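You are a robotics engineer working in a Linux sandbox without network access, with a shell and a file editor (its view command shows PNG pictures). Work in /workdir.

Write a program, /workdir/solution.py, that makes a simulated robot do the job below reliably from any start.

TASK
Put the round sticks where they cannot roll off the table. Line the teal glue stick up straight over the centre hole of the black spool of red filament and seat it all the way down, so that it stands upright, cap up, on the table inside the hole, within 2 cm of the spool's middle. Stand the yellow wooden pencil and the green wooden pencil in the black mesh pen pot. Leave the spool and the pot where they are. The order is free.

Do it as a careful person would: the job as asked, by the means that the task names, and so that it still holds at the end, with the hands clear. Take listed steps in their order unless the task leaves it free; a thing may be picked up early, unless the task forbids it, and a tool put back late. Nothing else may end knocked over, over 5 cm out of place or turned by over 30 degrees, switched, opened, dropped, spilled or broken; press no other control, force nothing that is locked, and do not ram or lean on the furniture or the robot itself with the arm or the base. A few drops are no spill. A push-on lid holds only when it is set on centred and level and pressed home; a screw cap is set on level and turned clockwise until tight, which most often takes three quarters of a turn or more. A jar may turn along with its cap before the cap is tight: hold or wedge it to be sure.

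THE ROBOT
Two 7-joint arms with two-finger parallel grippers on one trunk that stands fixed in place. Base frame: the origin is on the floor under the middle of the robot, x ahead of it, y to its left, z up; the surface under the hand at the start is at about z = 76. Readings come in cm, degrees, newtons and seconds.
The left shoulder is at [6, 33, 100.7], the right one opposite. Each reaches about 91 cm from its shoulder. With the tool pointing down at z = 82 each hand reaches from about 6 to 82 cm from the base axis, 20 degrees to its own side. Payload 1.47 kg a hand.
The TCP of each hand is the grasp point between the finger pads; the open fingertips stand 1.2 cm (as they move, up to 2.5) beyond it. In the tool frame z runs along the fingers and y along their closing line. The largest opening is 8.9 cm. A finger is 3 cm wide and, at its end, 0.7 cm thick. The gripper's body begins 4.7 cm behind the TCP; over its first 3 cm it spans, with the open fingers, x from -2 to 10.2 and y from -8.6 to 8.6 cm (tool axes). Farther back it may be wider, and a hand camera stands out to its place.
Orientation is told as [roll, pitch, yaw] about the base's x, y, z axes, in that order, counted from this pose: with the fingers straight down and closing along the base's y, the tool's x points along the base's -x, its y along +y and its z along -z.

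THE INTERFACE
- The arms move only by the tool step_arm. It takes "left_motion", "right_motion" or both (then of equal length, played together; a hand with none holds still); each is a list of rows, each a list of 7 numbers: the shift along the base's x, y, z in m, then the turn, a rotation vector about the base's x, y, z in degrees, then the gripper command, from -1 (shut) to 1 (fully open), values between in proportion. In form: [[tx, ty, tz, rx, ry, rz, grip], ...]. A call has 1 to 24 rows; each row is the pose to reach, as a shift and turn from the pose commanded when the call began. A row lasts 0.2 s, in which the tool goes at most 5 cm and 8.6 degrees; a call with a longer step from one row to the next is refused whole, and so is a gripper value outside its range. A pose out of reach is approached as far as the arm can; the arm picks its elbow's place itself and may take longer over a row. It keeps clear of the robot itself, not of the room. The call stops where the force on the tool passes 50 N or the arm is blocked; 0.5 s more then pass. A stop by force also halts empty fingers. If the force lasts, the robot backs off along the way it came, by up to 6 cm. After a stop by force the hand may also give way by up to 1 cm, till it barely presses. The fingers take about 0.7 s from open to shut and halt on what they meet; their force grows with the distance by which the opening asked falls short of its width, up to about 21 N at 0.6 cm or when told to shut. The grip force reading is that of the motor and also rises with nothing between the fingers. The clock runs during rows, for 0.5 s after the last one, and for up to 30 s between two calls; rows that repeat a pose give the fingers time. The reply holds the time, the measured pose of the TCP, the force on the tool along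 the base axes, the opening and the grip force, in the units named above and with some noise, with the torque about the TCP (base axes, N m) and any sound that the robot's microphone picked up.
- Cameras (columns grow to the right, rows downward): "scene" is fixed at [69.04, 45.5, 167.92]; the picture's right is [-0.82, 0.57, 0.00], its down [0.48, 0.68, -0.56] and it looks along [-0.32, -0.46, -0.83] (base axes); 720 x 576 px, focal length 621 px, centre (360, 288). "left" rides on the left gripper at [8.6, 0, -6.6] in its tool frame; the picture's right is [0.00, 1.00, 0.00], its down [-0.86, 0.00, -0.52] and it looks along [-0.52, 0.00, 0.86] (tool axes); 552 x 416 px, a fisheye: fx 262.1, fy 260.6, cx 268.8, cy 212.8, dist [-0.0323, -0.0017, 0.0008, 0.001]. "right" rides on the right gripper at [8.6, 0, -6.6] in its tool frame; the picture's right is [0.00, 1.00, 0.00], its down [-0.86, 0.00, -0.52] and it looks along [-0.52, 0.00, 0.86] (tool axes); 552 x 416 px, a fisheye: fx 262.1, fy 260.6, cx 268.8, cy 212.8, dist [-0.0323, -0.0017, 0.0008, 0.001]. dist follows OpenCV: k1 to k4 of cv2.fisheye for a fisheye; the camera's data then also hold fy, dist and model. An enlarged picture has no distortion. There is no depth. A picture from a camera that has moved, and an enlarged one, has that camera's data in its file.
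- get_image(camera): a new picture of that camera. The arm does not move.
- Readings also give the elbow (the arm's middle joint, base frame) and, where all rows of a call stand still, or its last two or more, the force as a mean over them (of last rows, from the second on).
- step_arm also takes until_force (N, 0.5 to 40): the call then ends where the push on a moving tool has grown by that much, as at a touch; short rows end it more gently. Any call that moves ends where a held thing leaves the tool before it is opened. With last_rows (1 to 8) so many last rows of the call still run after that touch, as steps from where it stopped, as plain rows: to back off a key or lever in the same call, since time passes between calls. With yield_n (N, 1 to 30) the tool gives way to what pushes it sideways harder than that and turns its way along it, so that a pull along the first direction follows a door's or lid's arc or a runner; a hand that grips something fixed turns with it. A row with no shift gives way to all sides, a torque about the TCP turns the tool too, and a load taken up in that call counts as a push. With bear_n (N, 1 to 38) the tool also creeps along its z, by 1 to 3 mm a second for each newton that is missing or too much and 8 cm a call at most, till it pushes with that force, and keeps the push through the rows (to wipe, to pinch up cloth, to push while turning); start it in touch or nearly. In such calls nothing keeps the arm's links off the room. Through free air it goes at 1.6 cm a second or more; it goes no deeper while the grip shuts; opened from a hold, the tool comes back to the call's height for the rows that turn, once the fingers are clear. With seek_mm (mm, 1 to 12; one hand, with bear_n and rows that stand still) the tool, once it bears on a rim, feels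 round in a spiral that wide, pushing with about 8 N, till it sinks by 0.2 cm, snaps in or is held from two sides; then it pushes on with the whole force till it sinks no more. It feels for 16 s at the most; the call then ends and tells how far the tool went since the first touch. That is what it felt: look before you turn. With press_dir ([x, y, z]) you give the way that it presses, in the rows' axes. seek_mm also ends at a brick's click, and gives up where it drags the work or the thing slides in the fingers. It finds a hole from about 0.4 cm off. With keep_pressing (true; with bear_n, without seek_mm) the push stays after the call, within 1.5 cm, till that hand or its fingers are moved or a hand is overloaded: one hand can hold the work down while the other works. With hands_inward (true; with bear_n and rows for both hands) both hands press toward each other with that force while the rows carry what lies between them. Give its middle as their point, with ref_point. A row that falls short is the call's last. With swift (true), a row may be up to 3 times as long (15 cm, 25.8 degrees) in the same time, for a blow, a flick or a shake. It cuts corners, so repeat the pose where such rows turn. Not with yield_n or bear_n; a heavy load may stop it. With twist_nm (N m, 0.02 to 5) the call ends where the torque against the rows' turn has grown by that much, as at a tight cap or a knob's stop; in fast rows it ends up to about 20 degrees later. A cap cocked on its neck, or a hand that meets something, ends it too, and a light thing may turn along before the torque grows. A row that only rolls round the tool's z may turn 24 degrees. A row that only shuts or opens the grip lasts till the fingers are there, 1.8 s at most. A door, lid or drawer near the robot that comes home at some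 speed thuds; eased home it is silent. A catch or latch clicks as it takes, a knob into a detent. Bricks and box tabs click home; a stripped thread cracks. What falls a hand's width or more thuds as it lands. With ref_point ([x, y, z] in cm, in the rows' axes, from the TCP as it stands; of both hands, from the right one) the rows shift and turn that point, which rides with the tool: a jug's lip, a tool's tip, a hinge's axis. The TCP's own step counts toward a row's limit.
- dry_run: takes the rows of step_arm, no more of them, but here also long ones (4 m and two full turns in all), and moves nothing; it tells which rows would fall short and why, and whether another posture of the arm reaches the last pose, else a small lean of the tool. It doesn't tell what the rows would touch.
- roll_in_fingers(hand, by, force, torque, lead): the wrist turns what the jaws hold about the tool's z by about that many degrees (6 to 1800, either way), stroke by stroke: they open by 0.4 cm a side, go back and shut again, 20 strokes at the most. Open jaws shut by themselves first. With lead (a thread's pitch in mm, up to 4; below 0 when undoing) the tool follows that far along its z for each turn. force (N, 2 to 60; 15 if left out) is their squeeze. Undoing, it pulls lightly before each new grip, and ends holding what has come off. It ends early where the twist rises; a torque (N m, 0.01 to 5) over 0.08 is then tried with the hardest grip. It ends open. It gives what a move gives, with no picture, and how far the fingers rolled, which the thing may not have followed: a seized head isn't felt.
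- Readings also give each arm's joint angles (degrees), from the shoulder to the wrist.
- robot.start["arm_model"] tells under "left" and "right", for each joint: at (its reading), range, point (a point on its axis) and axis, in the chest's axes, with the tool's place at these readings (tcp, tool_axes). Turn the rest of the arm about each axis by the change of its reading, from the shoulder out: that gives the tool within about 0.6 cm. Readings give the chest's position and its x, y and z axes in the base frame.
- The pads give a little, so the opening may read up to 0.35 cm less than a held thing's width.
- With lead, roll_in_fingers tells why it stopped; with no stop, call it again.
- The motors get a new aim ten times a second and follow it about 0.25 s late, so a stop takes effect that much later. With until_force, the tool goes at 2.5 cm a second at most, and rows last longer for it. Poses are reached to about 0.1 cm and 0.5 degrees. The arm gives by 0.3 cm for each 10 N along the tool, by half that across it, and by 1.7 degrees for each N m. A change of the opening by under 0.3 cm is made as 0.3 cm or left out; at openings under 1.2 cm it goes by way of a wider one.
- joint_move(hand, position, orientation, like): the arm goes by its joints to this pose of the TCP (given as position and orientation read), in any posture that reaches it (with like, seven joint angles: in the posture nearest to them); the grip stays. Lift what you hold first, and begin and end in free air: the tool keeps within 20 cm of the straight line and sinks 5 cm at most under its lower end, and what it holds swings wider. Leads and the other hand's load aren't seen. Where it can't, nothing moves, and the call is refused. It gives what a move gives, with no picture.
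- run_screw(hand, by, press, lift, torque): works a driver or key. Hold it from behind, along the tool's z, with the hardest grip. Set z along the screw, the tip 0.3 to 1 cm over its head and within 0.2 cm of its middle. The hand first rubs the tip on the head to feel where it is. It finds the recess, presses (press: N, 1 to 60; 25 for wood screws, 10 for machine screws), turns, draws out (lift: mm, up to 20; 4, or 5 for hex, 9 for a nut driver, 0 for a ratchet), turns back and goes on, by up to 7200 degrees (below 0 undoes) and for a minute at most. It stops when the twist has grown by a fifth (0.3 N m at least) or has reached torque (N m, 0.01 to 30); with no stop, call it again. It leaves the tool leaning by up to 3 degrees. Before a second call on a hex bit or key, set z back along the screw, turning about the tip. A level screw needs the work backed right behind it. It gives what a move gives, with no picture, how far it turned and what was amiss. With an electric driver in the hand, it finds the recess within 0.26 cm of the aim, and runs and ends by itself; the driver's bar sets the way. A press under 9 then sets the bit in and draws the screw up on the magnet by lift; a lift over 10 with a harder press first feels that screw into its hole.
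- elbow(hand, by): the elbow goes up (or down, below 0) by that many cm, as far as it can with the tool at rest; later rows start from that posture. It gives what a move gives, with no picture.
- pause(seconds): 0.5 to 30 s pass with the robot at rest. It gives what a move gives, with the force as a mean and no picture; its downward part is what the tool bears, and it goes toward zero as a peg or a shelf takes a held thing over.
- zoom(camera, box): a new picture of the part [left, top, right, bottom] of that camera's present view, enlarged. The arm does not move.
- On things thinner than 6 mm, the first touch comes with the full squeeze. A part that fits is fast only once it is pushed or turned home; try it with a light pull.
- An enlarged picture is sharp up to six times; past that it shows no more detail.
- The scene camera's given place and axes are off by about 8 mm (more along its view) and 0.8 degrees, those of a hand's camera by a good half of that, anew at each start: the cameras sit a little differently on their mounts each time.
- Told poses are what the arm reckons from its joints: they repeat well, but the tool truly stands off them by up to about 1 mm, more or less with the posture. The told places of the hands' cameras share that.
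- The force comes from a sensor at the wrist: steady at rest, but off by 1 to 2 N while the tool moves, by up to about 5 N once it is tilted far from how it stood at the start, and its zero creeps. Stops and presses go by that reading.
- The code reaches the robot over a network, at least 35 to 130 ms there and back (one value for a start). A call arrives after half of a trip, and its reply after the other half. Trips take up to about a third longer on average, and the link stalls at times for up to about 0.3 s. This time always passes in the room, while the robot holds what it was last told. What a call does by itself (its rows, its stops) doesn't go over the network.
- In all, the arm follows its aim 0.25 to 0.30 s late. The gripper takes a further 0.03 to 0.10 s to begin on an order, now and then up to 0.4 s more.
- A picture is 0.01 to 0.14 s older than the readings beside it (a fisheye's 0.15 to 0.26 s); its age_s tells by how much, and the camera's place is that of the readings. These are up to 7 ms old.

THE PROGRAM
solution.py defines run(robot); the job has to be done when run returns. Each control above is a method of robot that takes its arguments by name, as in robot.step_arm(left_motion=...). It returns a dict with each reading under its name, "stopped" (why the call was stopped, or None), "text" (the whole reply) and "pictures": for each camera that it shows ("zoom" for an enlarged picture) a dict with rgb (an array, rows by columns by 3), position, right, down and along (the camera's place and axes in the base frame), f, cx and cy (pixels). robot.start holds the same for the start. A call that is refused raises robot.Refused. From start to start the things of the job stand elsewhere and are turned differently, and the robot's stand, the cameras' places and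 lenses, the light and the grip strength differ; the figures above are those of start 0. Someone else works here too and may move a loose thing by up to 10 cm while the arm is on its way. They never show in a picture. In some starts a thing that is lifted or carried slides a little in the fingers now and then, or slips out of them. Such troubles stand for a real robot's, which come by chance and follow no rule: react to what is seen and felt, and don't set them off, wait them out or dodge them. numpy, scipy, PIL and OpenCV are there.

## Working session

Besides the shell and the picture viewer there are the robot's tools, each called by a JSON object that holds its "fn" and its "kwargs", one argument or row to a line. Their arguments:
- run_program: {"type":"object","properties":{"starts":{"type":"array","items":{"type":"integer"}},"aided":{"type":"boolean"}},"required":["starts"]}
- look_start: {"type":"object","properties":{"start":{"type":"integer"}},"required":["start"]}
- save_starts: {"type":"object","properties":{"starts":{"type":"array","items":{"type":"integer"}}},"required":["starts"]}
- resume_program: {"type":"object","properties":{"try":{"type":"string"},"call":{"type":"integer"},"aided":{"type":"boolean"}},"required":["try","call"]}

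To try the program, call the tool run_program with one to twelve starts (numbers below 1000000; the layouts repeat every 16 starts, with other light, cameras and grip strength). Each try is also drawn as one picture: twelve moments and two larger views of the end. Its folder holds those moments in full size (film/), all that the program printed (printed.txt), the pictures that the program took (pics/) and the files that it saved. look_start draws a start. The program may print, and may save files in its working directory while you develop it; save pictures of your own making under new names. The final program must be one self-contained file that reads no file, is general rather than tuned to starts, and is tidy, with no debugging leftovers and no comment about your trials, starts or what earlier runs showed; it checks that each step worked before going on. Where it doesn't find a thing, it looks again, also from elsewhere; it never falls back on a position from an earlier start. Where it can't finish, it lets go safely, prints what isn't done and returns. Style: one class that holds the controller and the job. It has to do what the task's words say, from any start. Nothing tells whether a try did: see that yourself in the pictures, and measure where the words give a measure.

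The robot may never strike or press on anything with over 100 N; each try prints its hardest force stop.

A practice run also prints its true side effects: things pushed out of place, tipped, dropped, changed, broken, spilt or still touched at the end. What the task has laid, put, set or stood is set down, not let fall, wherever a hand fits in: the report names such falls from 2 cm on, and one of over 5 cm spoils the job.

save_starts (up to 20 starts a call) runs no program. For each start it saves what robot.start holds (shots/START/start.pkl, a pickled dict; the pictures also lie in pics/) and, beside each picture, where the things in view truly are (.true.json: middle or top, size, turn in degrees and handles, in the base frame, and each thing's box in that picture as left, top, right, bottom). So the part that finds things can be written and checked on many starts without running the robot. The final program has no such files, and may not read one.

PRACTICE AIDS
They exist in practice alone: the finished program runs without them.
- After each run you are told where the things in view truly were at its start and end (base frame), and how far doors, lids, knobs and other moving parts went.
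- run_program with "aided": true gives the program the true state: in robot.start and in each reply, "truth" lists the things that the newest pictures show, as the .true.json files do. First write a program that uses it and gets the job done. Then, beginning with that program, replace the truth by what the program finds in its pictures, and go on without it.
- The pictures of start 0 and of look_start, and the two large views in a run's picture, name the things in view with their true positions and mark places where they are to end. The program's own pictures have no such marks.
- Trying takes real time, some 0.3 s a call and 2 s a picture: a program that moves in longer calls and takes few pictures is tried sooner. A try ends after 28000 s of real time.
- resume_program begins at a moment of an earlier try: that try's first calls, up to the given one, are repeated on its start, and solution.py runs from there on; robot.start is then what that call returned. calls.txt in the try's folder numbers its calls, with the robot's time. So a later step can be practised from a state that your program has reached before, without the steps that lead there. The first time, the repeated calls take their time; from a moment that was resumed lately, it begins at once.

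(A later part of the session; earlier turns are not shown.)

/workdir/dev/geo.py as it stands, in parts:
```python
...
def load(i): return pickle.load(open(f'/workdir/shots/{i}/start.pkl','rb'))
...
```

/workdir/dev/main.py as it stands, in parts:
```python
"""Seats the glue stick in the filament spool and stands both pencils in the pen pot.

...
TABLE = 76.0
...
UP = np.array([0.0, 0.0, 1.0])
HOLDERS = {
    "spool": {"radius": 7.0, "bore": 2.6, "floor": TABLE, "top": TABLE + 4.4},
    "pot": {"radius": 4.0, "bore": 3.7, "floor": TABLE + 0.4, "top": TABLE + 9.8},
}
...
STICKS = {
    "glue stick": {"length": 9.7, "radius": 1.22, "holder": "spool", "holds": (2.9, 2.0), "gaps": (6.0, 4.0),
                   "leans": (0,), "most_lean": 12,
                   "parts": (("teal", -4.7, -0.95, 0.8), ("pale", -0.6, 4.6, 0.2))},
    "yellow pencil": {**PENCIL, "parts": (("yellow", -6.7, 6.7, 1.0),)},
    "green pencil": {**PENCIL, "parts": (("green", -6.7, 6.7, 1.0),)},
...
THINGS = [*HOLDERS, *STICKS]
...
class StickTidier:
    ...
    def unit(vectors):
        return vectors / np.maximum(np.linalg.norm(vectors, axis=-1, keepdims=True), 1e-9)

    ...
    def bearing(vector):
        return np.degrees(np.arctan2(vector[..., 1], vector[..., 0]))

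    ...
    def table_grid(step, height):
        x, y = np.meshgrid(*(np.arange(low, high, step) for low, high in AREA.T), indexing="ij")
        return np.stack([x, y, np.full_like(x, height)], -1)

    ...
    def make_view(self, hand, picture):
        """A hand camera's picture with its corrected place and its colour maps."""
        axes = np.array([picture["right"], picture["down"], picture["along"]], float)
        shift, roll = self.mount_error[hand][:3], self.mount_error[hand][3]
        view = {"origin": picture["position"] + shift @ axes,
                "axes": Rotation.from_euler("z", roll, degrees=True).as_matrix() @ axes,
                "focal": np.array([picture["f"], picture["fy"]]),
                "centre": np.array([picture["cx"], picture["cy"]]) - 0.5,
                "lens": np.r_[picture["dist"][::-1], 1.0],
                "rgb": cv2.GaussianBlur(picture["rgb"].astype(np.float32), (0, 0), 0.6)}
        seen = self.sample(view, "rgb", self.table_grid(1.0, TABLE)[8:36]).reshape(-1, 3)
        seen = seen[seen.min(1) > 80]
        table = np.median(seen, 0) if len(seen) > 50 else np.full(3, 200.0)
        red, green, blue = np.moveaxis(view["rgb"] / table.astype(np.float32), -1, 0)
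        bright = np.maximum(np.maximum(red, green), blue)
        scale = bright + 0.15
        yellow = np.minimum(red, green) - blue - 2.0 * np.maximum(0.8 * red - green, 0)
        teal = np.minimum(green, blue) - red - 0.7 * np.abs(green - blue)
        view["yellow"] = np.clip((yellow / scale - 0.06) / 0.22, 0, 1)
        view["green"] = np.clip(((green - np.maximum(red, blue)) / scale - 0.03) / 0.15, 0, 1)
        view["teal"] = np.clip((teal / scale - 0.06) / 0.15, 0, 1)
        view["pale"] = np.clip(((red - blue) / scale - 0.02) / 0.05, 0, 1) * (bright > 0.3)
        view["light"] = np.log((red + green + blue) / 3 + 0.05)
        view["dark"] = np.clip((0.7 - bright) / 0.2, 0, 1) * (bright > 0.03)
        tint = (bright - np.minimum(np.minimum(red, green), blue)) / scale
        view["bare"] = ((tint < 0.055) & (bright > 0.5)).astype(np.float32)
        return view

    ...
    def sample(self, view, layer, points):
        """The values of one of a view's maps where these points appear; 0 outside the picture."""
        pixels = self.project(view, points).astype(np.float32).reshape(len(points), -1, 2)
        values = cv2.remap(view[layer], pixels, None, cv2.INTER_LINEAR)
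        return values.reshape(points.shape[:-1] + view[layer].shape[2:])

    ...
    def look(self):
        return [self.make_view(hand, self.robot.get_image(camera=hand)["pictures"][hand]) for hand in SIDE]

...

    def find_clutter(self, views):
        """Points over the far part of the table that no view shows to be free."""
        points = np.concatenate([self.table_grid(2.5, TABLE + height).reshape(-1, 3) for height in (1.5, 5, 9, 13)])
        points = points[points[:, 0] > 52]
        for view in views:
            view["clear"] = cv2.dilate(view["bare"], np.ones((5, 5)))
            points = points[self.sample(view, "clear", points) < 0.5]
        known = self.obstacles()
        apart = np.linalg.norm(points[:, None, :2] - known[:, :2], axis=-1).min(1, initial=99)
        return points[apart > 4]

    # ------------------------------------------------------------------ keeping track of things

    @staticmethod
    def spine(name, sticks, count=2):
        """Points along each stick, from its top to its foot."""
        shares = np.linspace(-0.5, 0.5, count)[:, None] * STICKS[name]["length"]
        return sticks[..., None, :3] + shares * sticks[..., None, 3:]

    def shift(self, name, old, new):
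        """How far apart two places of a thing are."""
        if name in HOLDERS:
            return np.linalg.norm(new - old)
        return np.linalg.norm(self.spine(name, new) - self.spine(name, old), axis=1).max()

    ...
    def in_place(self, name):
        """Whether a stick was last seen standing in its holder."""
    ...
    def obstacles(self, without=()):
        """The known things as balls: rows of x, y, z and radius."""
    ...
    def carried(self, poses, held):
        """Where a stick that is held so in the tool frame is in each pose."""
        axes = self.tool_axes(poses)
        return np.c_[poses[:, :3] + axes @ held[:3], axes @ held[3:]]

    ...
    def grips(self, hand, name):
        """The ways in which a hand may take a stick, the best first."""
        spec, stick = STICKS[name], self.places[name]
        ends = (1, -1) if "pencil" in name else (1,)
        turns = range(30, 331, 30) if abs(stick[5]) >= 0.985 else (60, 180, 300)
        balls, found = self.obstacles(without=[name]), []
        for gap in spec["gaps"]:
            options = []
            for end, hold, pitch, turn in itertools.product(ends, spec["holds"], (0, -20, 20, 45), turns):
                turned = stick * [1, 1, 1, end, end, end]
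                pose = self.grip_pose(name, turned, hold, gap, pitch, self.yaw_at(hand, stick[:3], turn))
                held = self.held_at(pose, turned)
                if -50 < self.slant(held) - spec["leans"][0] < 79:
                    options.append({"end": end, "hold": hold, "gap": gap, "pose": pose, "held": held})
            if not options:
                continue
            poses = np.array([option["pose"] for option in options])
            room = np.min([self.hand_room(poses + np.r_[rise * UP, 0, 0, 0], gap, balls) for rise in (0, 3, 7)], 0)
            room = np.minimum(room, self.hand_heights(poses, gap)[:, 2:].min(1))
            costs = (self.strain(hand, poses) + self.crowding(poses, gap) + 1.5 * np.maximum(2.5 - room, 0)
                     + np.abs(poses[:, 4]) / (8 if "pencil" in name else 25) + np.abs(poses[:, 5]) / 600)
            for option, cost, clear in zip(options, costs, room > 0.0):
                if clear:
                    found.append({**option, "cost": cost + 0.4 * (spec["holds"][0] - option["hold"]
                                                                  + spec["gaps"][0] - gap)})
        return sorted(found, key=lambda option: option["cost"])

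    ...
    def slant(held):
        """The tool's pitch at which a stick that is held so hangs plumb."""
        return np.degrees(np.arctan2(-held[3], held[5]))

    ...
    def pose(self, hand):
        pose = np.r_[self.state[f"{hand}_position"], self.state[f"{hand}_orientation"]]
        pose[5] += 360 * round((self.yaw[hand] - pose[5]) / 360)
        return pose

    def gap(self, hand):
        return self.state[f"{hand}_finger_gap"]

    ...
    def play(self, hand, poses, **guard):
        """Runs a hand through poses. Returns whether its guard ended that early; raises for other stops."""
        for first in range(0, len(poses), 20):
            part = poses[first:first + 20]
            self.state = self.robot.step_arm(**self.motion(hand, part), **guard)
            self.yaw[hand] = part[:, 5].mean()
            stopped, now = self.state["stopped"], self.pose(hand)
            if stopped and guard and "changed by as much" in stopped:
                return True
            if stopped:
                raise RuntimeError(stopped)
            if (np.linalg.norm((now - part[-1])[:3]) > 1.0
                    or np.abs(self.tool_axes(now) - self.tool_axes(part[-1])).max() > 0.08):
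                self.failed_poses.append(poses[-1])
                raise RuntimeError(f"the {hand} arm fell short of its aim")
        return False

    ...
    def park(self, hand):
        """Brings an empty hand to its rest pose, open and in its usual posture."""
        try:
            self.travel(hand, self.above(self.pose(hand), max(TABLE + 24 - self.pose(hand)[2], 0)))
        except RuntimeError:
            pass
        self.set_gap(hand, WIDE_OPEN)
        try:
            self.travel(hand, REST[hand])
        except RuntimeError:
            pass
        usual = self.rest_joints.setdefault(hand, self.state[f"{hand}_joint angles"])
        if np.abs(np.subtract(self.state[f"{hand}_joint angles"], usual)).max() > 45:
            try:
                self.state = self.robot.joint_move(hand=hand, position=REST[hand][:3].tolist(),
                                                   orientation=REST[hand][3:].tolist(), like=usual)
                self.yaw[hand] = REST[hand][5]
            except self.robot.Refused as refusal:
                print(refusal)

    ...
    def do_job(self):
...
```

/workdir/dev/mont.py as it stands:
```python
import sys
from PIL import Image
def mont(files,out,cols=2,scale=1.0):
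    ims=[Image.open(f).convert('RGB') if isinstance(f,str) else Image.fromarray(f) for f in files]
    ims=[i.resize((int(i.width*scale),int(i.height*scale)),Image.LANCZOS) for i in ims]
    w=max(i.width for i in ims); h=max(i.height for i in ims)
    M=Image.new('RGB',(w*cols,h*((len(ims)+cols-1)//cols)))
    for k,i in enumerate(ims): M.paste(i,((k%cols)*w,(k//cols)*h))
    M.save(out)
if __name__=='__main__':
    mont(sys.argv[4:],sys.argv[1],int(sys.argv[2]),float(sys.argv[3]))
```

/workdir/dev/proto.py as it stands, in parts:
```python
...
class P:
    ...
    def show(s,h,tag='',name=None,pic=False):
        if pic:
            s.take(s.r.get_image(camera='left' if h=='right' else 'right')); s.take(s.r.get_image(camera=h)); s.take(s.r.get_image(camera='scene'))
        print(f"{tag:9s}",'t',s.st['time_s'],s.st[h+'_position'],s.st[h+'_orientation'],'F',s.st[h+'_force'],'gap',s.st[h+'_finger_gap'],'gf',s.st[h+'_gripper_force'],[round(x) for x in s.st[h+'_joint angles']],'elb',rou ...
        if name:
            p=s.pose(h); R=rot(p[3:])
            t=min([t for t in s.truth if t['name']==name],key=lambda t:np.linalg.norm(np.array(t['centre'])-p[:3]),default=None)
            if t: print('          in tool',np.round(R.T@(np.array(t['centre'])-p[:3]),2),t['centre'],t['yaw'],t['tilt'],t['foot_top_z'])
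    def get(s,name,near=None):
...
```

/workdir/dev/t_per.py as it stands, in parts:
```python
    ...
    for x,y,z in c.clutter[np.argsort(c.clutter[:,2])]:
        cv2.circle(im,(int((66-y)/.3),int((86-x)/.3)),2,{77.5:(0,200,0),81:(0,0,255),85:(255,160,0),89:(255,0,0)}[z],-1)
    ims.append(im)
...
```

View /tmp/hull.png

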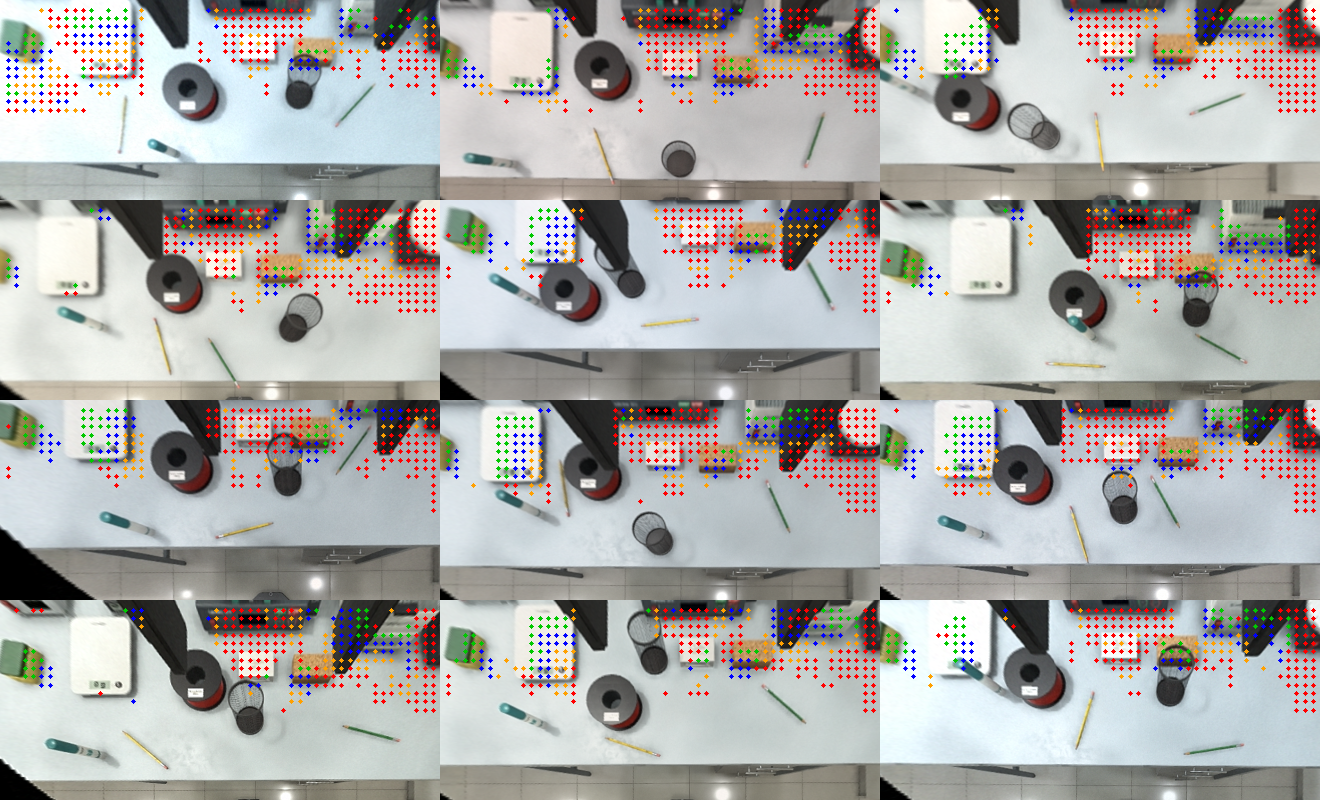

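```bash
cd /workdir/dev; python3 t_per.py 0 6 | cut -c1-170
```

```text
 0 sp[-0.12 -0.05](0.54,0.37) po[-0.3  0.15](0.39,0.41) gl[0.04 0.05 0.05]-1.00(0.79,0.61) ye[ 0.56 -0.18 -0.02]-0.3(0.84,0.11) gr[ 0.49 0.11 -0.02]-0.2(0.32,0.54)  603
    glue stick left [39.64 13.25 83.9   0.    0.   29.59] 0.05 2.9 6.0 (array([56.38,  7.55, 83.9 ,  0.  , -0.  , 33.2 ]), np.float64(2.85))
    glue stick right [39.64 13.25 83.9   0.    0.   -6.03] 0.3 2.9 6.0 (array([56.38,  7.55, 83.9 ,  0.  , -0.  , -1.17]), np.float64(5.56))
    yellow pencil left [43.87 29.29 78.47  0.    0.   -6.31] 1.2 3.8 3.0 (array([ 57.17, -23.14,  89.88,   0.  ,  75.  , 152.3 ]), np.float64(1.95))
    yellow pencil right [43.87 29.29 78.47  0.    0.   -6.31] 2.83 3.8 3.0 (array([  57.12,  -22.9 ,   89.88,    0.  ,   75.  , -128.96]), np.float64(1.76))
    green pencil left [ 51.38 -37.12  78.47   0.     0.   -42.23] 5.33 3.8 3.0 (array([ 57.17, -23.14,  89.88,   0.  ,  75.  , 152.3 ]), np.float64(2.13))
    green pencil right [ 51.38 -37.12  78.47   0.     0.   -42.23] 0.07 3.8 3.0 (array([  57.12,  -22.9 ,   89.88,    0.  ,   75.  , -128.96]), np.float64(1.58))
0.7178928852081299
 6 sp[ 0.05 -0.25](0.58,0.32) po[-0.16 0.02](0.35,0.57) gl[-0.05 -0.32 0.05]-1.00(0.86,0.71) ye[ 0.74 0.03 -0.02]0.2(0.85,0.84) gr[ 0.08 -0.31 -0.02]1.6(-0.26,0.68)  407
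    glue stick left [46.35 19.98 83.9   0.    0.   42.12] 0.07 2.9 6.0 (array([64.65,  8.35, 83.9 ,  0.  , -0.  , 37.21]), np.float64(5.21))
    glue stick right [  46.12   19.68   83.83    0.     20.   -127.29] 1.37 2.9 6.0 (array([  64.34,    8.14,   83.83,    0.  ,   20.  , -144.81]), np.float64(5.52))
    yellow pencil left [ 45.73  -3.45  78.47   0.     0.   284.2 ] 0.53 3.8 3.0 (array([ 60.88, -20.51,  89.88,   0.  ,  75.  , 135.72]), np.float64(1.86))
    yellow pencil right [ 45.73  -3.45  78.47   0.     0.   -75.8 ] 0.13 3.8 3.0 (array([  60.9 ,  -20.27,   89.88,    0.  ,   75.  , -147.02]), np.float64(1.25))
    green pencil left [ 65.02 -35.91  78.83   0.   -20.   -35.37] 8.9 2.6 3.0 (array([ 60.92, -20.55,  91.5 ,   0.  ,  55.  , 135.72]), np.float64(1.97))
    green pencil right [ 64.51 -35.55  78.47   0.     0.   -35.37] 3.21 1.6 3.0 (array([  61.38,  -19.96,   92.01,    0.  ,   75.  , -147.02]), np.float64(0.81))
0.6144497394561768
```

```bash
cd /workdir/dev; python3 - <<'EOF'
s=open('main.py').read()
a=s.index('    def find_clutter'); b=s.index('    # ------------------------------------------------------------------ keeping track')
s=s[:a]+'''    def find_clutter(self, views):
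        """Points on the far part of the table, and stacked over them, that no view shows to be free."""
        feet = self.table_grid(2.5, TABLE).reshape(-1, 3)
        apart = np.linalg.norm(feet[:, None, :2] - self.obstacles()[:, :2], axis=-1).min(1, initial=99)
        points = feet[(feet[:, 0] > 52) & (apart > 3.5), None] + np.outer([1.0, 4.5, 8.0, 11.5], UP)
        covered = np.all([self.sample(view, "bare", points) < 0.75 for view in views], 0)
        return points[np.logical_and.accumulate(covered, axis=1)]

'''+s[b:]
s=s.replace('''view["bare"] = ((tint < 0.055) & (bright > 0.5)).astype(np.float32)''','''view["bare"] = cv2.blur(((tint < 0.055) & (bright > 0.5)).astype(np.float32), (7, 7))''')
s=s.replace('''np.abs(poses[:, 4]) / (8 if "pencil" in name else 25)''','''np.abs(poses[:, 4]) / 8''')
s=s.replace('''                    found.append({**option, "cost": cost + 0.4 * (spec["holds"][0] - option["hold"]
                                                                  + spec["gaps"][0] - gap)})''','''                    cost += 0.9 * (spec["holds"][0] - option["hold"]) + 0.6 * (spec["gaps"][0] - gap)
                    found.append({**option, "cost": cost})''')
open('main.py','w').write(s)
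EOF
sed -i 's/{77.5:(0,200,0),81:(0,0,255),85:(255,160,0),89:(255,0,0)}/{77:(0,200,0),80.5:(0,0,255),84:(255,160,0),87.5:(255,0,0)}/' t_per.py; python3 t_per.py >/dev/null
```

```text
(no output)
```

View /tmp/hull.png

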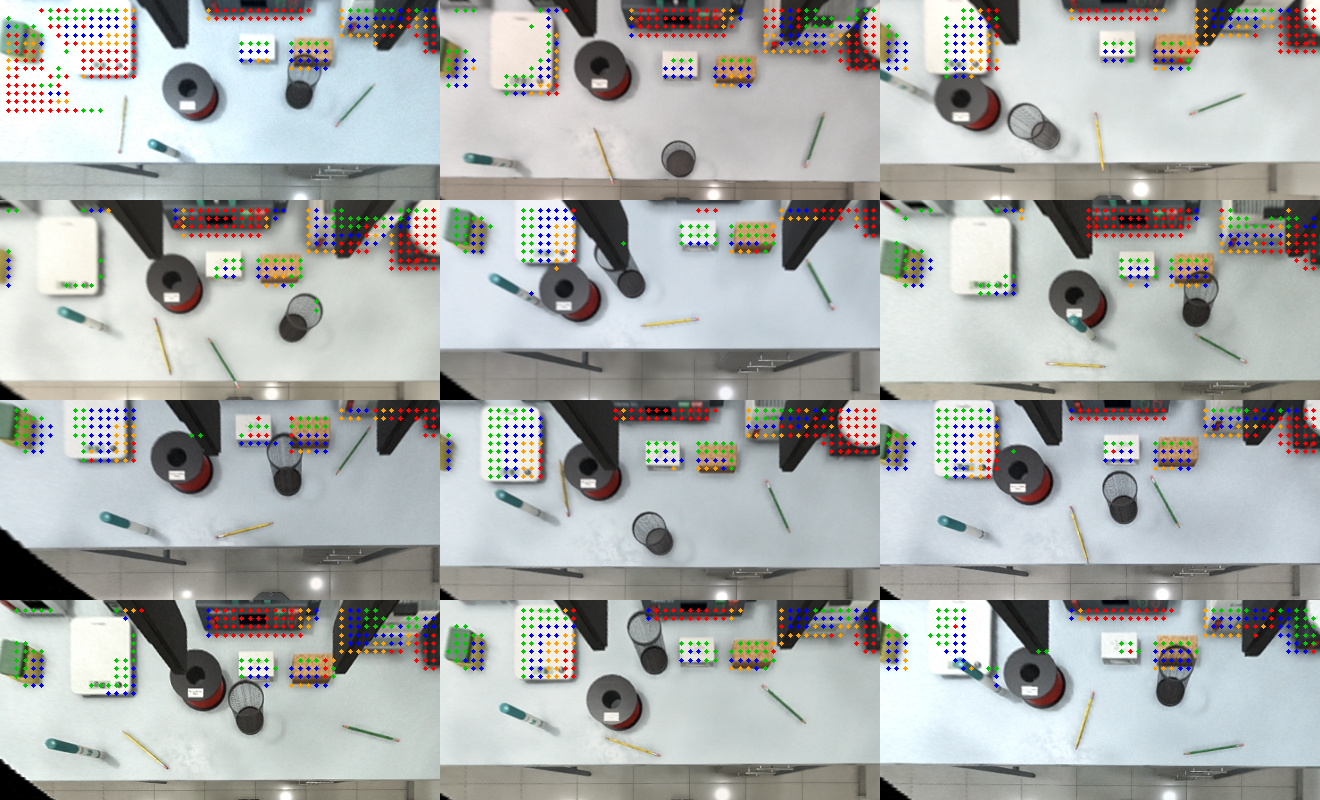

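```bash
cd /workdir/dev; cat > dbg.py <<'EOF'


# ---------------- development wrapper
import traceback, time
np.set_printoptions(precision=2, suppress=True, linewidth=220)
class Spy:
    def __init__(s, robot):
        s._r = robot; s.start = robot.start; s.Refused = robot.Refused; s.n = 0; s.truth = []; s.f = open('log.txt', 'w'); s.t = 0
    def log(s, *a):
        print(f'[{s.n} {s.t:.0f}]', *a, file=s.f, flush=True)
    def __getattr__(s, k):
        def call(**kw):
            s.n += 1
            try: r = getattr(s._r, k)(**kw)
            except s.Refused as e:
                s.log('REFUSED', k, str(e)[:200]); raise
            s.t = r.get('time_s', s.t)
            if k == 'get_image' and r.get('truth') is not None:
                s.truth = (s.truth if kw['camera'] == 'right' else []) + r['truth']
            if k == 'dry_run' and 'short' in r['text']: s.log('  dry', r['text'][:170])
            if r.get('stopped') and 'changed by as much' not in r['stopped']: s.log('STOP', r['stopped'][:150])
            if 'out of reach' in r.get('text', '') and k == 'step_arm': s.log('SHORT', [l for l in r['text'].split('\n') if 'out of reach' in l][0][:200])
            snd = [l for l in r.get('text', '').split('\n') if 'sound' in l or 'heard' in l]
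            if snd: s.log('SOUND', snd)
            if k == 'joint_move': s.log('joint_move', r[kw['hand'] + '_joint angles'])
            return r
        return call
TN = {'spool': 'filament spool', 'pot': 'pen pot', 'glue stick': 'glue stick', 'yellow pencil': 'pencil', 'green pencil': 'pencil'}
class Dbg(StickTidier):
    def log(s, *a): s.robot.log(*a)
    def err(s, n, p):
        ts = [t for t in s.robot.truth if t['name'] == TN[n] and 'centre' in t]
        if not ts: return ''
        t = min(ts, key=lambda t: np.linalg.norm(np.array(t['centre']) - p[:3])); d = p[:3] - t['centre']
        if n in HOLDERS: return f'e{d[:2]}'
        dz = t['foot_top_z'][1] - t['foot_top_z'][0]
        if 'pencil' in n and abs(p[5]) < .3:
            u = s.unit(p[3:] * [1, 1, 0]); return f"e[a{d@u:.2f} l{d@np.cross(UP,u):.2f} z{d[2]:.2f} y{(s.bearing(u)-t['yaw']+90)%180-90:.1f}]"
        return f"e{d} dz{abs(p[5])*STICKS[n]['length']+np.sqrt(1-min(1,p[5]**2))*2*STICKS[n]['radius']:.1f}/{dz:.1f}"
    def observe(s, names=THINGS, views=None):
        views = views or s.look(); old = dict(s.places)
        seen = super().observe(names, views); out = []
        for n in names:
            if n not in seen: out.append(f'{n[:3]} UNSEEN'); continue
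            p = s.places[n]; mt = s.holder_match if n in HOLDERS else s.stick_match
            m = '/'.join(f'{mt(v, n, p[None])[0]:.2f}'[1:] for v in views)
            if p is old.get(n): out.append(f'{n[:3]}= {m}'); continue
            mv = f' MOVED{s.shift(n, old[n], p):.1f}' if n in old and s.shift(n, old[n], p) > 1.5 else ''
            out.append(f"{n[:3]}{np.round(p[:2] if n in HOLDERS else p[[0,1,2,5]],1)} r{s.ranges[n]:.0f} {m} {s.err(n, p)}{mv}{' IN' if n in STICKS and s.in_place(n) else ''}")
        s.log('  obs', ' | '.join(out).replace('  ', ' ').replace('  ', ' ').replace('[ ', '['))
        return seen
    def choose_grip(s, name):
        h, g = super().choose_grip(name); s.log('GRIP', name, h, np.round(g['pose'], 1), 'hold', g['hold'], 'gap', g['gap'], 'cost', round(g['cost'], 1)); return h, g
    def reachable_seat(s, hand, load, before=()):
        r = super().reachable_seat(hand, load, before)
        if not len(before): s.log(' seat', r and (np.round(r['pose'], 1), round(float(r['cost']), 1)))
        return r
    def check_load(s, hand):
        old = s.load['held']; super().check_load(hand); n = s.load['name']; h = s.load['held']; p = s.carried(s.pose(hand)[None], h)[0]
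        s.log(f" held {h[[0,2]]} slant {s.slant(h):.1f} was {old[[0,2]]} {s.slant(old):.1f} z{s.pose(hand)[2]:.0f}", s.err(n, p), 'SLID' if s.shift(n, old, h) > 1 else '')
    def feel(s, hand, goal, step=0.5):
        r = super().feel(hand, goal, step)
        if r: s.log(f" touch z{s.pose(hand)[2]:.2f} goal {goal[2]:.2f} F", s.state[hand + '_force'], 'J', [round(j) for j in s.state[hand + '_joint angles']])
        return r
    def set_gap(s, hand, gap):
        super().set_gap(hand, gap)
        if gap == 0: s.log(' shut', s.gap(hand))
    def look_closely(s, point):
        s.log('LOOK', point); return super().look_closely(point)
    def put_back(s, hand):
        s.log('PUTBACK'); super().put_back(hand)
    def put_away(s, name):
        try: super().put_away(name)
        except Exception as e:
            s.log('TROUBLE', name, e); raise
    def calibrate(s, hand, pictures):
        super().calibrate(hand, pictures); s.log('cal', hand, s.mount_error[hand], s.rest_joints[hand])
def run(robot):
    spy = Spy(robot); c = Dbg(spy)
    try: c.do_job()
    except Exception:
        spy.log(traceback.format_exc()); print('CRASH', traceback.format_exc()[-400:])
    spy.log('END', [c.in_place(n) for n in STICKS], time.process_time())
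EOF
cat > build.sh <<'EOF'
#!/bin/bash
cd /workdir/dev
if [ "$1" = final ]; then cp main.py ../solution.py; else cat main.py dbg.py $1 > ../solution.py; fi
python3 -m py_compile ../solution.py && rm -rf ../__pycache__
EOF
chmod +x build.sh; ./build.sh
```

```text
(no output)
```

{"fn": "run_program", "kwargs": {
  "starts": [0,1],
  "aided": true
}}

```text
start 0: the program ran to its end; ended at 245 s after 153 calls; force stops 0; side effects: none; picture: runs/006_start0/film.png
truly, at the start (base frame, cm): glue stick middle [39.6, 13.2, 80.8], turned 163.0 degrees; table near end top [55.0, -2.0, 76.0], turned -90.0 degrees; pencil middle [48.1, 29.0, 76.4], turned -6.0 degrees; pen pot middle [57.3, -23.2, 80.9], turned -143.0 degrees; pencil middle [54.5, -40.1, 76.4], turned -42.0 degrees; filament spool middle [56.5, 7.6, 78.2], turned -90.0 degrees
truly, at the end (base frame, cm): glue stick middle [56.8, 8.0, 80.8], turned 162.0 degrees; table near end top [55.0, -2.0, 76.0], turned -90.0 degrees; pencil middle [58.0, -24.9, 83.6], turned 148.0 degrees; pen pot middle [57.3, -23.2, 80.9], turned -143.0 degrees; pencil middle [58.4, -22.2, 83.5], turned -129.0 degrees
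truly, parts that move: parts scale tare button slides from 0 (shut) to 2 (open) mm: -0 at the start, -0 to -0 on the way, -0 at the end; printer switch turns from -12 (shut) to 12 (open) degrees: -12 at the start, -12 to -12 on the way, -12 at the end; print key slides from 0 (shut) to 2 (open) mm: -0 at the start, -0 to -0 on the way, -0 at the end; bed carriage slides from 0 (shut) to 130 (open) mm: 0 at the start, 0 to 0 on the way, 0 at the end; printer stop key slides from 0 (shut) to 2 (open) mm: -0 at the start, -0 to -0 on the way, -0 at the end; print head slides from -60 (shut) to 60 (open) mm: 0 at the start, 0 to 0 on the way, 0 at the end; filament dryer switch turns from -12 (shut) to 12 (open) degrees: -12 at the start, -12 to -12 on the way, -12 at the end; filament dryer lid turns from 0 (shut) to 105 (open) degrees: -0 at the start, -0 to -0 on the way, -0 at the end
The green pencil: it is no longer in sight

start 1: the program ran to its end; ended at 630 s after 405 calls; force stops 0; side effects: glue stick tipped; picture: runs/006_start1/film.png
truly, at the start (base frame, cm): glue stick middle [36.0, 42.4, 80.8], turned -55.0 degrees; table near end top [50.0, 3.0, 76.0], turned -90.0 degrees; pencil middle [38.6, 16.1, 76.4], turned 20.0 degrees; pen pot middle [36.7, -6.4, 80.9], turned 36.0 degrees; pencil middle [44.3, -46.4, 76.4], turned -18.0 degrees; parts scale tare button middle [59.4, 33.5, 77.9], slid to -0.0 (shut 0.0, open 0.2); filament spool middle [62.1, 15.3, 78.2], turned -90.0 degrees; parts scale middle [68.0, 39.0, 76.9], turned -90.0 degrees
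truly, at the end (base frame, cm): glue stick middle [62.7, 16.2, 80.6], turned -119.0 degrees; table near end top [50.0, 3.0, 76.0], turned -90.0 degrees; pencil middle [36.9, -8.0, 83.5], turned 92.0 degrees; pen pot middle [36.7, -6.4, 80.9], turned 36.0 degrees; pencil middle [35.7, -8.2, 83.8], turned -81.0 degrees; parts scale tare button middle [59.4, 33.5, 77.9], slid to -0.0 (shut 0.0, open 0.2)
truly, parts that move: parts scale tare button slides from 0 (shut) to 2 (open) mm: -0 at the start, -0 to -0 on the way, -0 at the end; bed carriage slides from 0 (shut) to 130 (open) mm: 0 at the start, 0 to 0 on the way, 0 at the end; print key slides from 0 (shut) to 2 (open) mm: -0 at the start, -0 to -0 on the way, -0 at the end; printer stop key slides from 0 (shut) to 2 (open) mm: -0 at the start, -0 to -0 on the way, -0 at the end; print head slides from -60 (shut) to 60 (open) mm: 0 at the start, 0 to 0 on the way, 0 at the end; printer switch turns from -12 (shut) to 12 (open) degrees: -12 at the start, -12 to -12 on the way, -12 at the end; front left charger contact slides from 0 (shut) to 3 (open) mm: -0 at the start, -0 to -0 on the way, -0 at the end; rear left charger contact slides from 0 (shut) to 3 (open) mm: -0 at the start, -0 to -0 on the way, -0 at the end
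The glue stick: the left arm fell short of its aim
The glue stick: stopped in row 3 (left hand): the held thing left the tool; the commanded pose is now the measured one
The glue stick: no hand has room and reach to take it and put it in
The green pencil: stopped in row 5 (right hand): the held thing left the tool; the commanded pose is now the measured one
The green pencil: stopped in row 14 (right hand): the held thing left the tool; the commanded pose is now the measured one
The green pencil: stopped in row 20 (right hand): the held thing left the tool; the commanded pose is now the measured one
The glue stick: it has moved
The glue stick: it has moved
Not done: the glue stick does not stand in the spool.
```

```bash
cd /workdir; cut -c1-330 runs/006_start0/log.txt
```

```text
[4 4] cal left [ 0.16 -0.07  0.67  0.18] [50.4, -53.5, -35.7, 128.0, -9.5, 87.0, -148.5]
[8 10] cal right [ 0.24 -0.04  0.18  0.49] [57.7, -57.9, -38.3, 127.7, -14.5, 88.4, -142.7]
[10 10]   obs spo[56.4 7.5] r56 .55/.30 | pot[57. -23.2] r53 .28/.53 e[-0.26 0.04] | glu[39.6 13.1 80.9 -1. ] r43 .88/.66 e[-0.04 -0.1 0.05] dz9.7/9.7 | yel[48.8 28.8 76.4 0. ] r47 .95/.30 e[a0.70 l-0.17 z-0.02 y-0.4] | gre[55.2 -40.6 76.4 0. ] r52 .26/.51 e[a0.85 l0.06 z-0.02 y-0.7]
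[12 10] GRIP glue stick left [39.6 13.1 83.9  0.   0.  29.3] hold 2.9 gap 6.0 cost 0.0
[16 18]   obs spo[56.4 7.7] r36 .56/.29 e[-0.05 0.09] | pot[57.1 -23.2] r53 .00/.53 e[-0.24 -0. ] | glu[39.5 13.2 80.9 -1. ] r23 .86/.61 e[-0.08 -0.03 0.05] dz9.7/9.7 | yel[48.7 28.7 76.4 0. ] r36 .48/.20 e[a0.66 l-0.26 z-0.02 y0.7] | gre[55.2 -40.6 76.4 0. ] r52 .00/.51 e[a0.90 l0.11 z-0.02 y0.0]
[19 24]   obs glu[39.5 13.1 80.9 -1. ] r17 .90/.66 e[-0.06 -0.09 0.05] dz9.7/9.7
[22 27]   obs glu[39.4 13.1 80.9 -1. ] r14 .92/.58 e[-0.2 -0.13 0.05] dz9.7/9.7
[24 32]  shut 2.5
[27 33]   obs spo[56.4 7.7] r32 .47/.27 e[-0.07 0.13] | pot[57.1 -23.2] r53 .00/.54 e[-0.23 -0. ] | yel[43.6 29.3 76.4 0. ] r31 .41/.05 e[a-4.55 l-0.25 z-0.02 y-0.9] MOVED5.2 | gre[55.2 -40.6 76.4 0. ] r52 .00/.52 e[a0.89 l0.11 z-0.02 y0.1]
[27 33]  held [0.11 4.67] slant -1.4 was [0.   3.05] -0.0 z91 e[-0.39 -0.22  0.05] dz9.8/9.7 SLID
[28 33]  seat (array([56.4,  7.7, 85.5,  0. , -1.4, 33.4]), 1.3)
[31 39]   obs spo[56.4 7.7] r24 .34/.28 e[-0.08 0.08] | pot[57.1 -23.2] r53 .00/.54 e[-0.24 0.01] | yel[48.6 28.7 76.4 0. ] r33 .86/.21 e[a0.54 l-0.24 z-0.02 y-0.3] MOVED5.1 | gre[55.2 -40.6 76.4 0. ] r52 .00/.52 e[a0.86 l0.13 z-0.02 y0.2]
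[31 39]  held [0.04 4.87] slant 1.5 was [0.11 4.67] -1.4 z92 e[-0.26 -0.12  0.1 ] dz9.8/9.8 
[33 46]  touch z85.83 goal 84.02 F [0.0, 0.0, -0.1] J [48, 26, -24, 103, 12, 52, -127]
[39 52]   obs spo= .41/.31 | pot[57.2 -22.9] r42 .39/.31 e[-0.09 0.29] | glu[56.6 7.9 80.9 -1. ] r28 .65/.80 e[-0.24 -0.12 0.05] dz9.7/9.7 IN | yel= .73/.24 | gre[55.2 -40.6 76.4 0. ] r52 .00/.52 e[a0.85 l0.12 z-0.02 y0.2]
[44 60]   obs spo= .47/.32 | pot= .24/.30 | glu= .62/.79 | yel= .90/.26 | gre[55.2 -40.6 76.4 0. ] r52 .25/.51 e[a0.84 l0.07 z-0.02 y-0.5]
[46 60] GRIP green pencil right [ 51.6 -37.4  78.5   0.    0.  -42.5] hold 3.8 gap 3.0 cost 0.1
[50 67]   obs spo= .47/0.00 | pot[57. -23.5] r25 .18/.64 e[-0.29 -0.27] | glu= .62/.00 | yel= .89/.00 | gre[54.9 -40.5 76.4 0. ] r24 .22/.95 e[a0.52 l-0.00 z-0.02 y-0.5]
[53 73]   obs gre[54.9 -40.5 76.4 0. ] r20 .23/.94 e[a0.51 l-0.01 z-0.02 y-0.5]
[56 76]   obs gre UNSEEN
[59 83] TROUBLE green pencil it is no longer in sight
[61 83]   obs spo= .47/.33 | pot= .17/.40 | glu= .61/.80 | yel= .90/.25 | gre[54.3 -48.8 76.4 0. ] r53 .20/.64 e[a0.52 l0.18 z-0.02 y-0.7] MOVED8.4
[63 83] GRIP green pencil right [ 50.8 -45.6  78.5   0.    0.  -42.7] hold 3.8 gap 3.0 cost 0.3
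[67 92]   obs spo= .47/0.00 | pot UNSEEN | glu= .61/.00 | yel= .89/.00 | gre[54.2 -48.9 76.4 0. ] r25 .24/.97 e[a0.51 l0.02 z-0.02 y-0.5]
[70 98]   obs gre[54.2 -49. 76.4 0. ] r20 .24/.97 e[a0.55 l-0.02 z-0.02 y-0.3]
[73 100]   obs gre[54.3 -48.9 76.4 0. ] r17 .14/.88 e[a0.58 l0.07 z-0.02 y-0.4]
[74 104]  touch z78.48 goal 77.87 F [-0.2, 0.3, 0.5] J [102, -35, -117, 127, -46, 45, -122]
[75 105]  shut 0.7
[78 106]   obs spo= .48/.00 | pot UNSEEN | glu= .56/.00 | yel= .89/.00
[78 106]  held [-4.95  2.31] slant 87.6 was [-4.8   2.09] 90.0 z86 e[a0.63 l-0.01 z-0.23 y-0.2] 
[79 106]  seat (array([  57.2,  -23.3,   90.1,    0. ,   72.6, -129.4]), 1.3)
[83 117]   obs spo= .47/.39 | pot= .19/.01 | glu= .57/.70 | yel= .90/.55
[83 117]  held [-4.91  2.23] slant 88.5 was [-4.95  2.31] 87.6 z102 e[-0.06 -0.1  -0.67] dz16.8/16.7 
[86 128]  touch z89.37 goal 88.68 F [-0.6, 2.1, -2.0] J [94, -76, -94, 145, 33, -8, -116]
[92 135]   obs spo= .48/.32 | pot= .19/.23 | glu= .52/.84 | yel= .89/.39 | gre[58. -22.3 83.3 -0.8] r29 .26/.88 e[-0.33 -0.22 -0.16] dz14.9/14.6 MOVED3.7 IN
[98 148]   obs spo= .47/.33 | pot= .18/.40 | glu= .54/.78 | yel= .89/.26 | gre= .30/.74
[101 155] GRIP yellow pencil left [43.8 29.2 78.5  0.   0.  -6.3] hold 3.8 gap 3.0 cost 1.2
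[105 160]   obs spo= .50/.25 | pot= .21/.40 | glu= .52/.67 | yel[48.7 28.9 76.4 0. ] r24 .97/.13 e[a0.56 l0.01 z-0.02 y-0.4] | gre= .15/.44
[108 163]   obs spo= .51/.25 | pot= .18/.40 | glu= .58/.66 | yel[48.7 28.9 76.4 0. ] r24 .95/.14 e[a0.56 l0.00 z-0.02 y-0.4] | gre= .17/.46
[111 169]   obs yel[48.8 29. 76.4 0. ] r19 .98/.12 e[a0.68 l0.04 z-0.02 y-0.6]
[114 172]   obs yel[48.7 29. 76.4 0. ] r16 .95/.12 e[a0.61 l0.06 z-0.02 y-0.5]
[115 175]  touch z78.51 goal 77.87 F [-0.4, 0.0, 0.9] J [109, -16, -107, 146, -29, 32, -160]
[116 176]  shut 0.74
[119 178]   obs spo= .45/.24 | pot= .00/.40 | glu[56.8 8.1 80.9 -1. ] r33 .82/.70 e[-0.02 0.14 0.05] dz9.7/9.7 IN | gre[67.3 -12.7 76.4 -0. ] r72 .00/.54 e[a-13.02 l0.37 z-7.12 y-2.2] MOVED22.5
[119 178]  held [-7.16  2.55] slant 85.1 was [-4.8   2.09] 90.0 z86 e[a2.90 l0.00 z-0.41 y0.3] SLID
[120 178]  seat (array([ 58.4, -23.5,  92.3,   0. ,  70.1, 132.1]), 1.1)
[124 191]   obs spo UNSEEN | pot= .00/.40 | glu= .00/.70 | gre[59. -21.2 84.9 1. ] r29 .88/.20 e[0.69 0.87 1.4 ] dz17.2/14.6 MOVED20.1 IN
[124 191]  held [-5.01  2.04] slant 88.9 was [-7.16  2.55] 85.1 z104 e[-0.25  0.28 -0.7 ] dz16.5/16.4 SLID
[125 191]  seat (array([ 56.1, -25. ,  90.1,   0. ,  73.9, 132.1]), 5.0)
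[128 195]   obs spo UNSEEN | pot= .01/.40 | glu[61.3 17.2 77.2 0. ] r90 .00/.76 e[4.51 9.23 -3.58] dz2.4/9.7 MOVED17.2 | gre[64.5 -15.7 76.4 -0. ] r69 .00/.53 e[a-8.92 l0.34 z-7.12 y-2.2] MOVED17.1
[128 195]  held [-4.9   2.17] slant 89.0 was [-5.01  2.04] 88.9 z110 e[-0.06  0.21 -0.69] dz16.8/16.8 
[131 209]  touch z89.32 goal 88.64 F [-0.3, 0.4, 1.3] J [98, 67, -63, 90, 166, 28, -113]
[137 216]   obs spo UNSEEN | pot= .13/.39 | glu[61.3 17.2 77.2 0. ] r90 .00/.73 e[4.5 9.25 -3.58] dz2.4/9.7 | yel[57.9 -24.7 83.5 -0.8] r28 .81/.62 e[-0.08 0.18 -0.14] dz14.5/14.8 MOVED4.8 IN | gre[59.9 -20.6 83.6 0.8] r28 .92/.67 e[1.47 1.58 0.07] dz13.8/14.6 MOVED14.3
[141 227] SHORT left hand out of reach, approached as far as the arm can: row 6 (row 6: joint 3, 7 at its end (1 is at the shoulder); short by 0.9 cm and 2.0 degrees)
[142 231] joint_move [50.8, -53.1, -36.0, 127.5, -9.5, 87.3, -148.5]
[147 236]   obs spo= .47/.34 | pot= .18/.38 | glu[56.7 7.9 80.9 -1. ] r53 .76/.81 e[-0.05 -0.13 0.05] dz9.7/9.7 MOVED17.5 IN | yel= .60/.51 | gre[58.2 -22.4 83.2 0.8] r48 .22/.70 e[-0.25 -0.22 -0.3 ] dz14.5/14.6 MOVED12.9 IN
[153 245] END [np.True_, np.True_, np.True_] 61.759414509
```

```bash
cd /workdir; grep -n "" runs/006_start1/log.txt | cut -c1-250 | sed -e 's/| yel.*//' | head -60
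```

```text
1:[4 4] cal left [-0.49 -0.69  1.2   0.31] [57.6, -57.5, -38.1, 127.4, -14.4, 88.6, -143.0]
2:[8 10] cal right [-0.05 -0.25  0.33  0.83] [32.8, -45.1, -27.8, 128.2, 1.4, 85.9, -161.0]
3:[10 10]   obs spo[62.4 14.6] r57 .69/.20 | pot[36.8 -7.7] r57 .61/.02 e[0.11 -1.31] | glu[35.8 41.9 80.9 -1. ] r39 .82/.60 e[-0.18 -0.54 0.05] dz9.7/9.7 
4:[12 10] GRIP glue stick left [35.8 41.9 83.9  0.   0.  76.5] hold 2.9 gap 6.0 cost 0.6
5:[16 20]   obs spo= .00/.21 | pot UNSEEN | glu[36.4 42. 80.9 -1. ] r22 .83/.57 e[0.39 -0.39 0.05] dz9.7/9.7 
6:[19 23]   obs spo= .00/.21 | pot UNSEEN | glu[36.4 42.2 80.9 -1. ] r22 .83/.60 e[0.35 -0.2 0.05] dz9.7/9.7 
7:[22 28]   obs glu[36.4 42. 80.9 -1. ] r17 .87/.56 e[0.35 -0.43 0.05] dz9.7/9.7
8:[25 31]   obs glu[36.3 42.1 80.9 -1. ] r13 .92/.56 e[0.27 -0.32 0.05] dz9.7/9.7
9:[27 34]  shut 2.45
10:[30 36]   obs spo= .00/.21 | pot[36.6 -6.6] r50 .00/.43 e[-0.06 -0.16] 
11:[30 36]  held [-1.21  2.41] slant 55.5 was [0.   3.05] -0.0 z91 e[0.2  0.92 0.58] dz7.5/9.7 SLID
12:[31 36]  seat (array([ 61.2,  15. ,  83.2,   0. ,  55.5, 161.9]), 4.2)
13:[35 44]   obs spo[62.2 15.5] r24 .43/.38 e[0.08 0.17] | pot UNSEEN 
14:[35 44]  held [-1.41  2.67] slant 54.9 was [-1.21  2.41] 55.5 z90 e[-0.83  0.28 -0.66] dz9.7/8.6 
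15:[36 44]  seat (array([ 60.9,  15.9,  83.5,   0. ,  54.9, 162.7]), 3.3)
16:[39 47]   obs spo[62.3 15.6] r25 .46/.39 e[0.15 0.26] | pot UNSEEN 
17:[39 47]  held [-1.53  2.78] slant 55.1 was [-1.41  2.67] 54.9 z90 e[-0.84  0.3  -0.76] dz9.7/8.7 
18:[40 52]  touch z86.25 goal 85.04 F [-0.9, -0.2, -1.6] J [142, -56, -107, 135, 37, -56, -69]
19:[43 53]   obs spo[62.2 15.6] r25 .43/.38 e[0.12 0.28] | pot UNSEEN 
20:[43 53]  held [-0.28  2.25] slant 30.1 was [-1.53  2.78] 55.1 z90 e[-0.58  0.21  0.53] dz9.8/8.6 SLID
21:[44 53]  seat (array([ 61.4,  15.8,  82.9,   0. ,  30.1, 162.8]), 4.4)
22:[47 57]   obs spo[62.4 15.5] r23 .50/.37 e[0.3 0.23] | pot[36.6 -6.4] r50 .10/.51 e[-0.14 0.02] 
23:[47 57]  held [0.06 2.34] slant 15.3 was [-0.28  2.25] 30.1 z90 e[-0.03  0.01  0.78] dz10.0/10.1 SLID
24:[48 57]  seat (array([ 61.7,  15.7,  83.1,   0. ,  15.3, 162.8]), 3.7)
25:[51 62]   obs spo[62.5 15.5] r22 .50/.32 e[0.37 0.25] | pot[36.6 -6.8] r49 .10/.39 e[-0.07 -0.44] 
26:[51 62]  held [-0.23  3.05] slant 22.0 was [0.06 2.34] 15.3 z90 e[0.1  0.02 0.03] dz9.9/10.3 
27:[52 62]  seat (array([ 61.6,  15.8,  83.8,   0. ,  22. , 162.8]), 3.0)
28:[55 66]   obs spo[62.4 15.6] r23 .53/.35 e[0.34 0.28] | pot[36.5 -6.6] r50 .07/.49 e[-0.18 -0.16] 
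29:[55 66]  held [0.06 3.41] slant 8.7 was [-0.23  3.05] 22.0 z91 e[ 0.45 -0.15 -0.19] dz10.0/10.3 SLID
30:[56 66]  seat (array([ 61.9,  15.8,  84.2,   0. ,   8.7, 162.9]), 2.1)
31:[59 71]   obs spo[62.5 15.6] r23 .53/.32 e[0.4 0.27] | pot UNSEEN 
32:[59 71]  held [0.52 2.41] slant 5.3 was [0.06 3.41] 8.7 z91 e[ 0.64 -0.25  0.74] dz9.8/10.1 SLID
33:[59 71] PUTBACK
34:[60 77] SHORT left hand out of reach, approached as far as the arm can: row 11 (row 11: joint 6, 7 at its end (1 is at the shoulder); short by 2.3 cm and 6.0 degrees)
35:[62 80] SHORT left hand out of reach, approached as far as the arm can: row 3 (row 3: joint 6, 7 at its end (1 is at the shoulder); short by 3.5 cm and 0.0 degrees)
36:[64 82] SHORT left hand out of reach, approached as far as the arm can: row 4 (row 4: joint 6, 7 at its end (1 is at the shoulder); short by 0.7 cm and 3.0 degrees)
37:[65 87] joint_move [57.0, -57.4, -38.2, 127.6, -13.9, 88.4, -143.5]
38:[65 87] TROUBLE glue stick the left arm fell short of its aim
39:[67 87]   obs spo= .18/.35 | pot[36.8 -7.7] r57 .60/.02 e[0.08 -1.25] | glu[47.6 20.1 77.2 0. ] r46 .82/.66 e[-0.11 -1. -0.08] dz2.4/2.7 MOVED30.3 
40:[69 87] GRIP glue stick left [ 47.5  16.9  78.8   0.  -20.   88.1] hold 2.0 gap 4.0 cost 8.3
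41:[74 96]   obs spo[62.8 15. ] r24 .74/.21 e[0.69 -0.3 ] | pot UNSEEN | glu[48. 20.7 77.2 0. ] r21 .90/.65 e[0.31 -0.41 -0.08] dz2.4/2.7 
42:[77 100]   obs spo[62.6 14.9] r24 .75/.25 e[0.51 -0.37] | pot[66.8 18.4] r28 .32/.03 e[30.12 24.83] MOVED39.8 | glu[48. 20.6 77.2 0. ] r20 .90/.65 e[0.27 -0.49 -0.08] dz2.4/2.7 
43:[80 106]   obs glu[47.9 20.7 77.2 0. ] r16 .90/.69 e[0.23 -0.36 -0.08] dz2.4/2.7
44:[83 109]   obs glu[47.7 15.4 77.2 0. ] r10 .80/.67 e[0. -5.67 -0.08] dz2.4/2.7 MOVED15.0
45:[84 112]  touch z79.03 goal 78.16 F [-0.1, 0.4, 0.8] J [39, 18, -12, 126, -20, 47, -50]
46:[85 113]  shut 2.48
47:[86 114] STOP stopped in row 3 (left hand): the held thing left the tool; the commanded pose is now the measured one
48:[91 125] TROUBLE glue stick stopped in row 3 (left hand): the held thing left the tool; the commanded pose is now the measured one
49:[93 125]   obs spo= .46/.25 | pot[36.8 -7.7] r57 .60/.02 e[0.09 -1.26] MOVED39.8 | glu[47.9 20.1 77.2 0. ] r46 .78/.67 e[-0.11 -0.98 -0.08] dz2.4/2.5 MOVED14.4 
50:[93 125] TROUBLE glue stick no hand has room and reach to take it and put it in
51:[95 125]   obs spo= .45/.25 | pot[36.8 -7.7] r57 .60/.02 e[0.12 -1.27] | glu[47.9 20.1 77.2 0. ] r46 .77/.67 e[-0.08 -0.99 -0.08] dz2.4/2.5 
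52:[98 132] GRIP yellow pencil left [35.  14.  78.5  0.   0.  21.2] hold 3.8 gap 3.0 cost 0.1
53:[102 137]   obs spo= .49/.22 | pot[36.7 -6.8] r28 .33/.28 e[0.03 -0.45] | glu[48. 20.6 77.2 0. ] r30 .87/.75 e[-0.05 -0.46 -0.08] dz2.4/2.5 
54:[105 144]   obs yel[39.2 15.9 76.4 0. ] r19 .95/.26 e[a0.64 l-0.36 z-0.02 y0.4]
55:[108 146]   obs yel[39.5 16.1 76.4 0. ] r17 .95/.19 e[a0.96 l-0.31 z-0.02 y0.5]
56:[109 149]  touch z78.50 goal 77.87 F [-0.1, -0.4, 1.3] J [62, -2, -29, 154, -2, 27, -124]
57:[110 151]  shut 0.76
58:[113 152]   obs spo= .26/.23 | pot UNSEEN | glu= 0.01/.46 | gre[44.9 -46.4 76.4 0. ] r46 .00/.89 e[a0.53 l0.15 z-0.02 y-0.7]
59:[113 152]  held [-4.66  2.11] slant 89.7 was [-4.8   2.09] 90.0 z85 e[a0.71 l-0.02 z-0.02 y-0.5] 
60:[114 152]  seat (array([36.7, -7. , 89.8,  0. , 74.7, 87.6]), 1.7)
```

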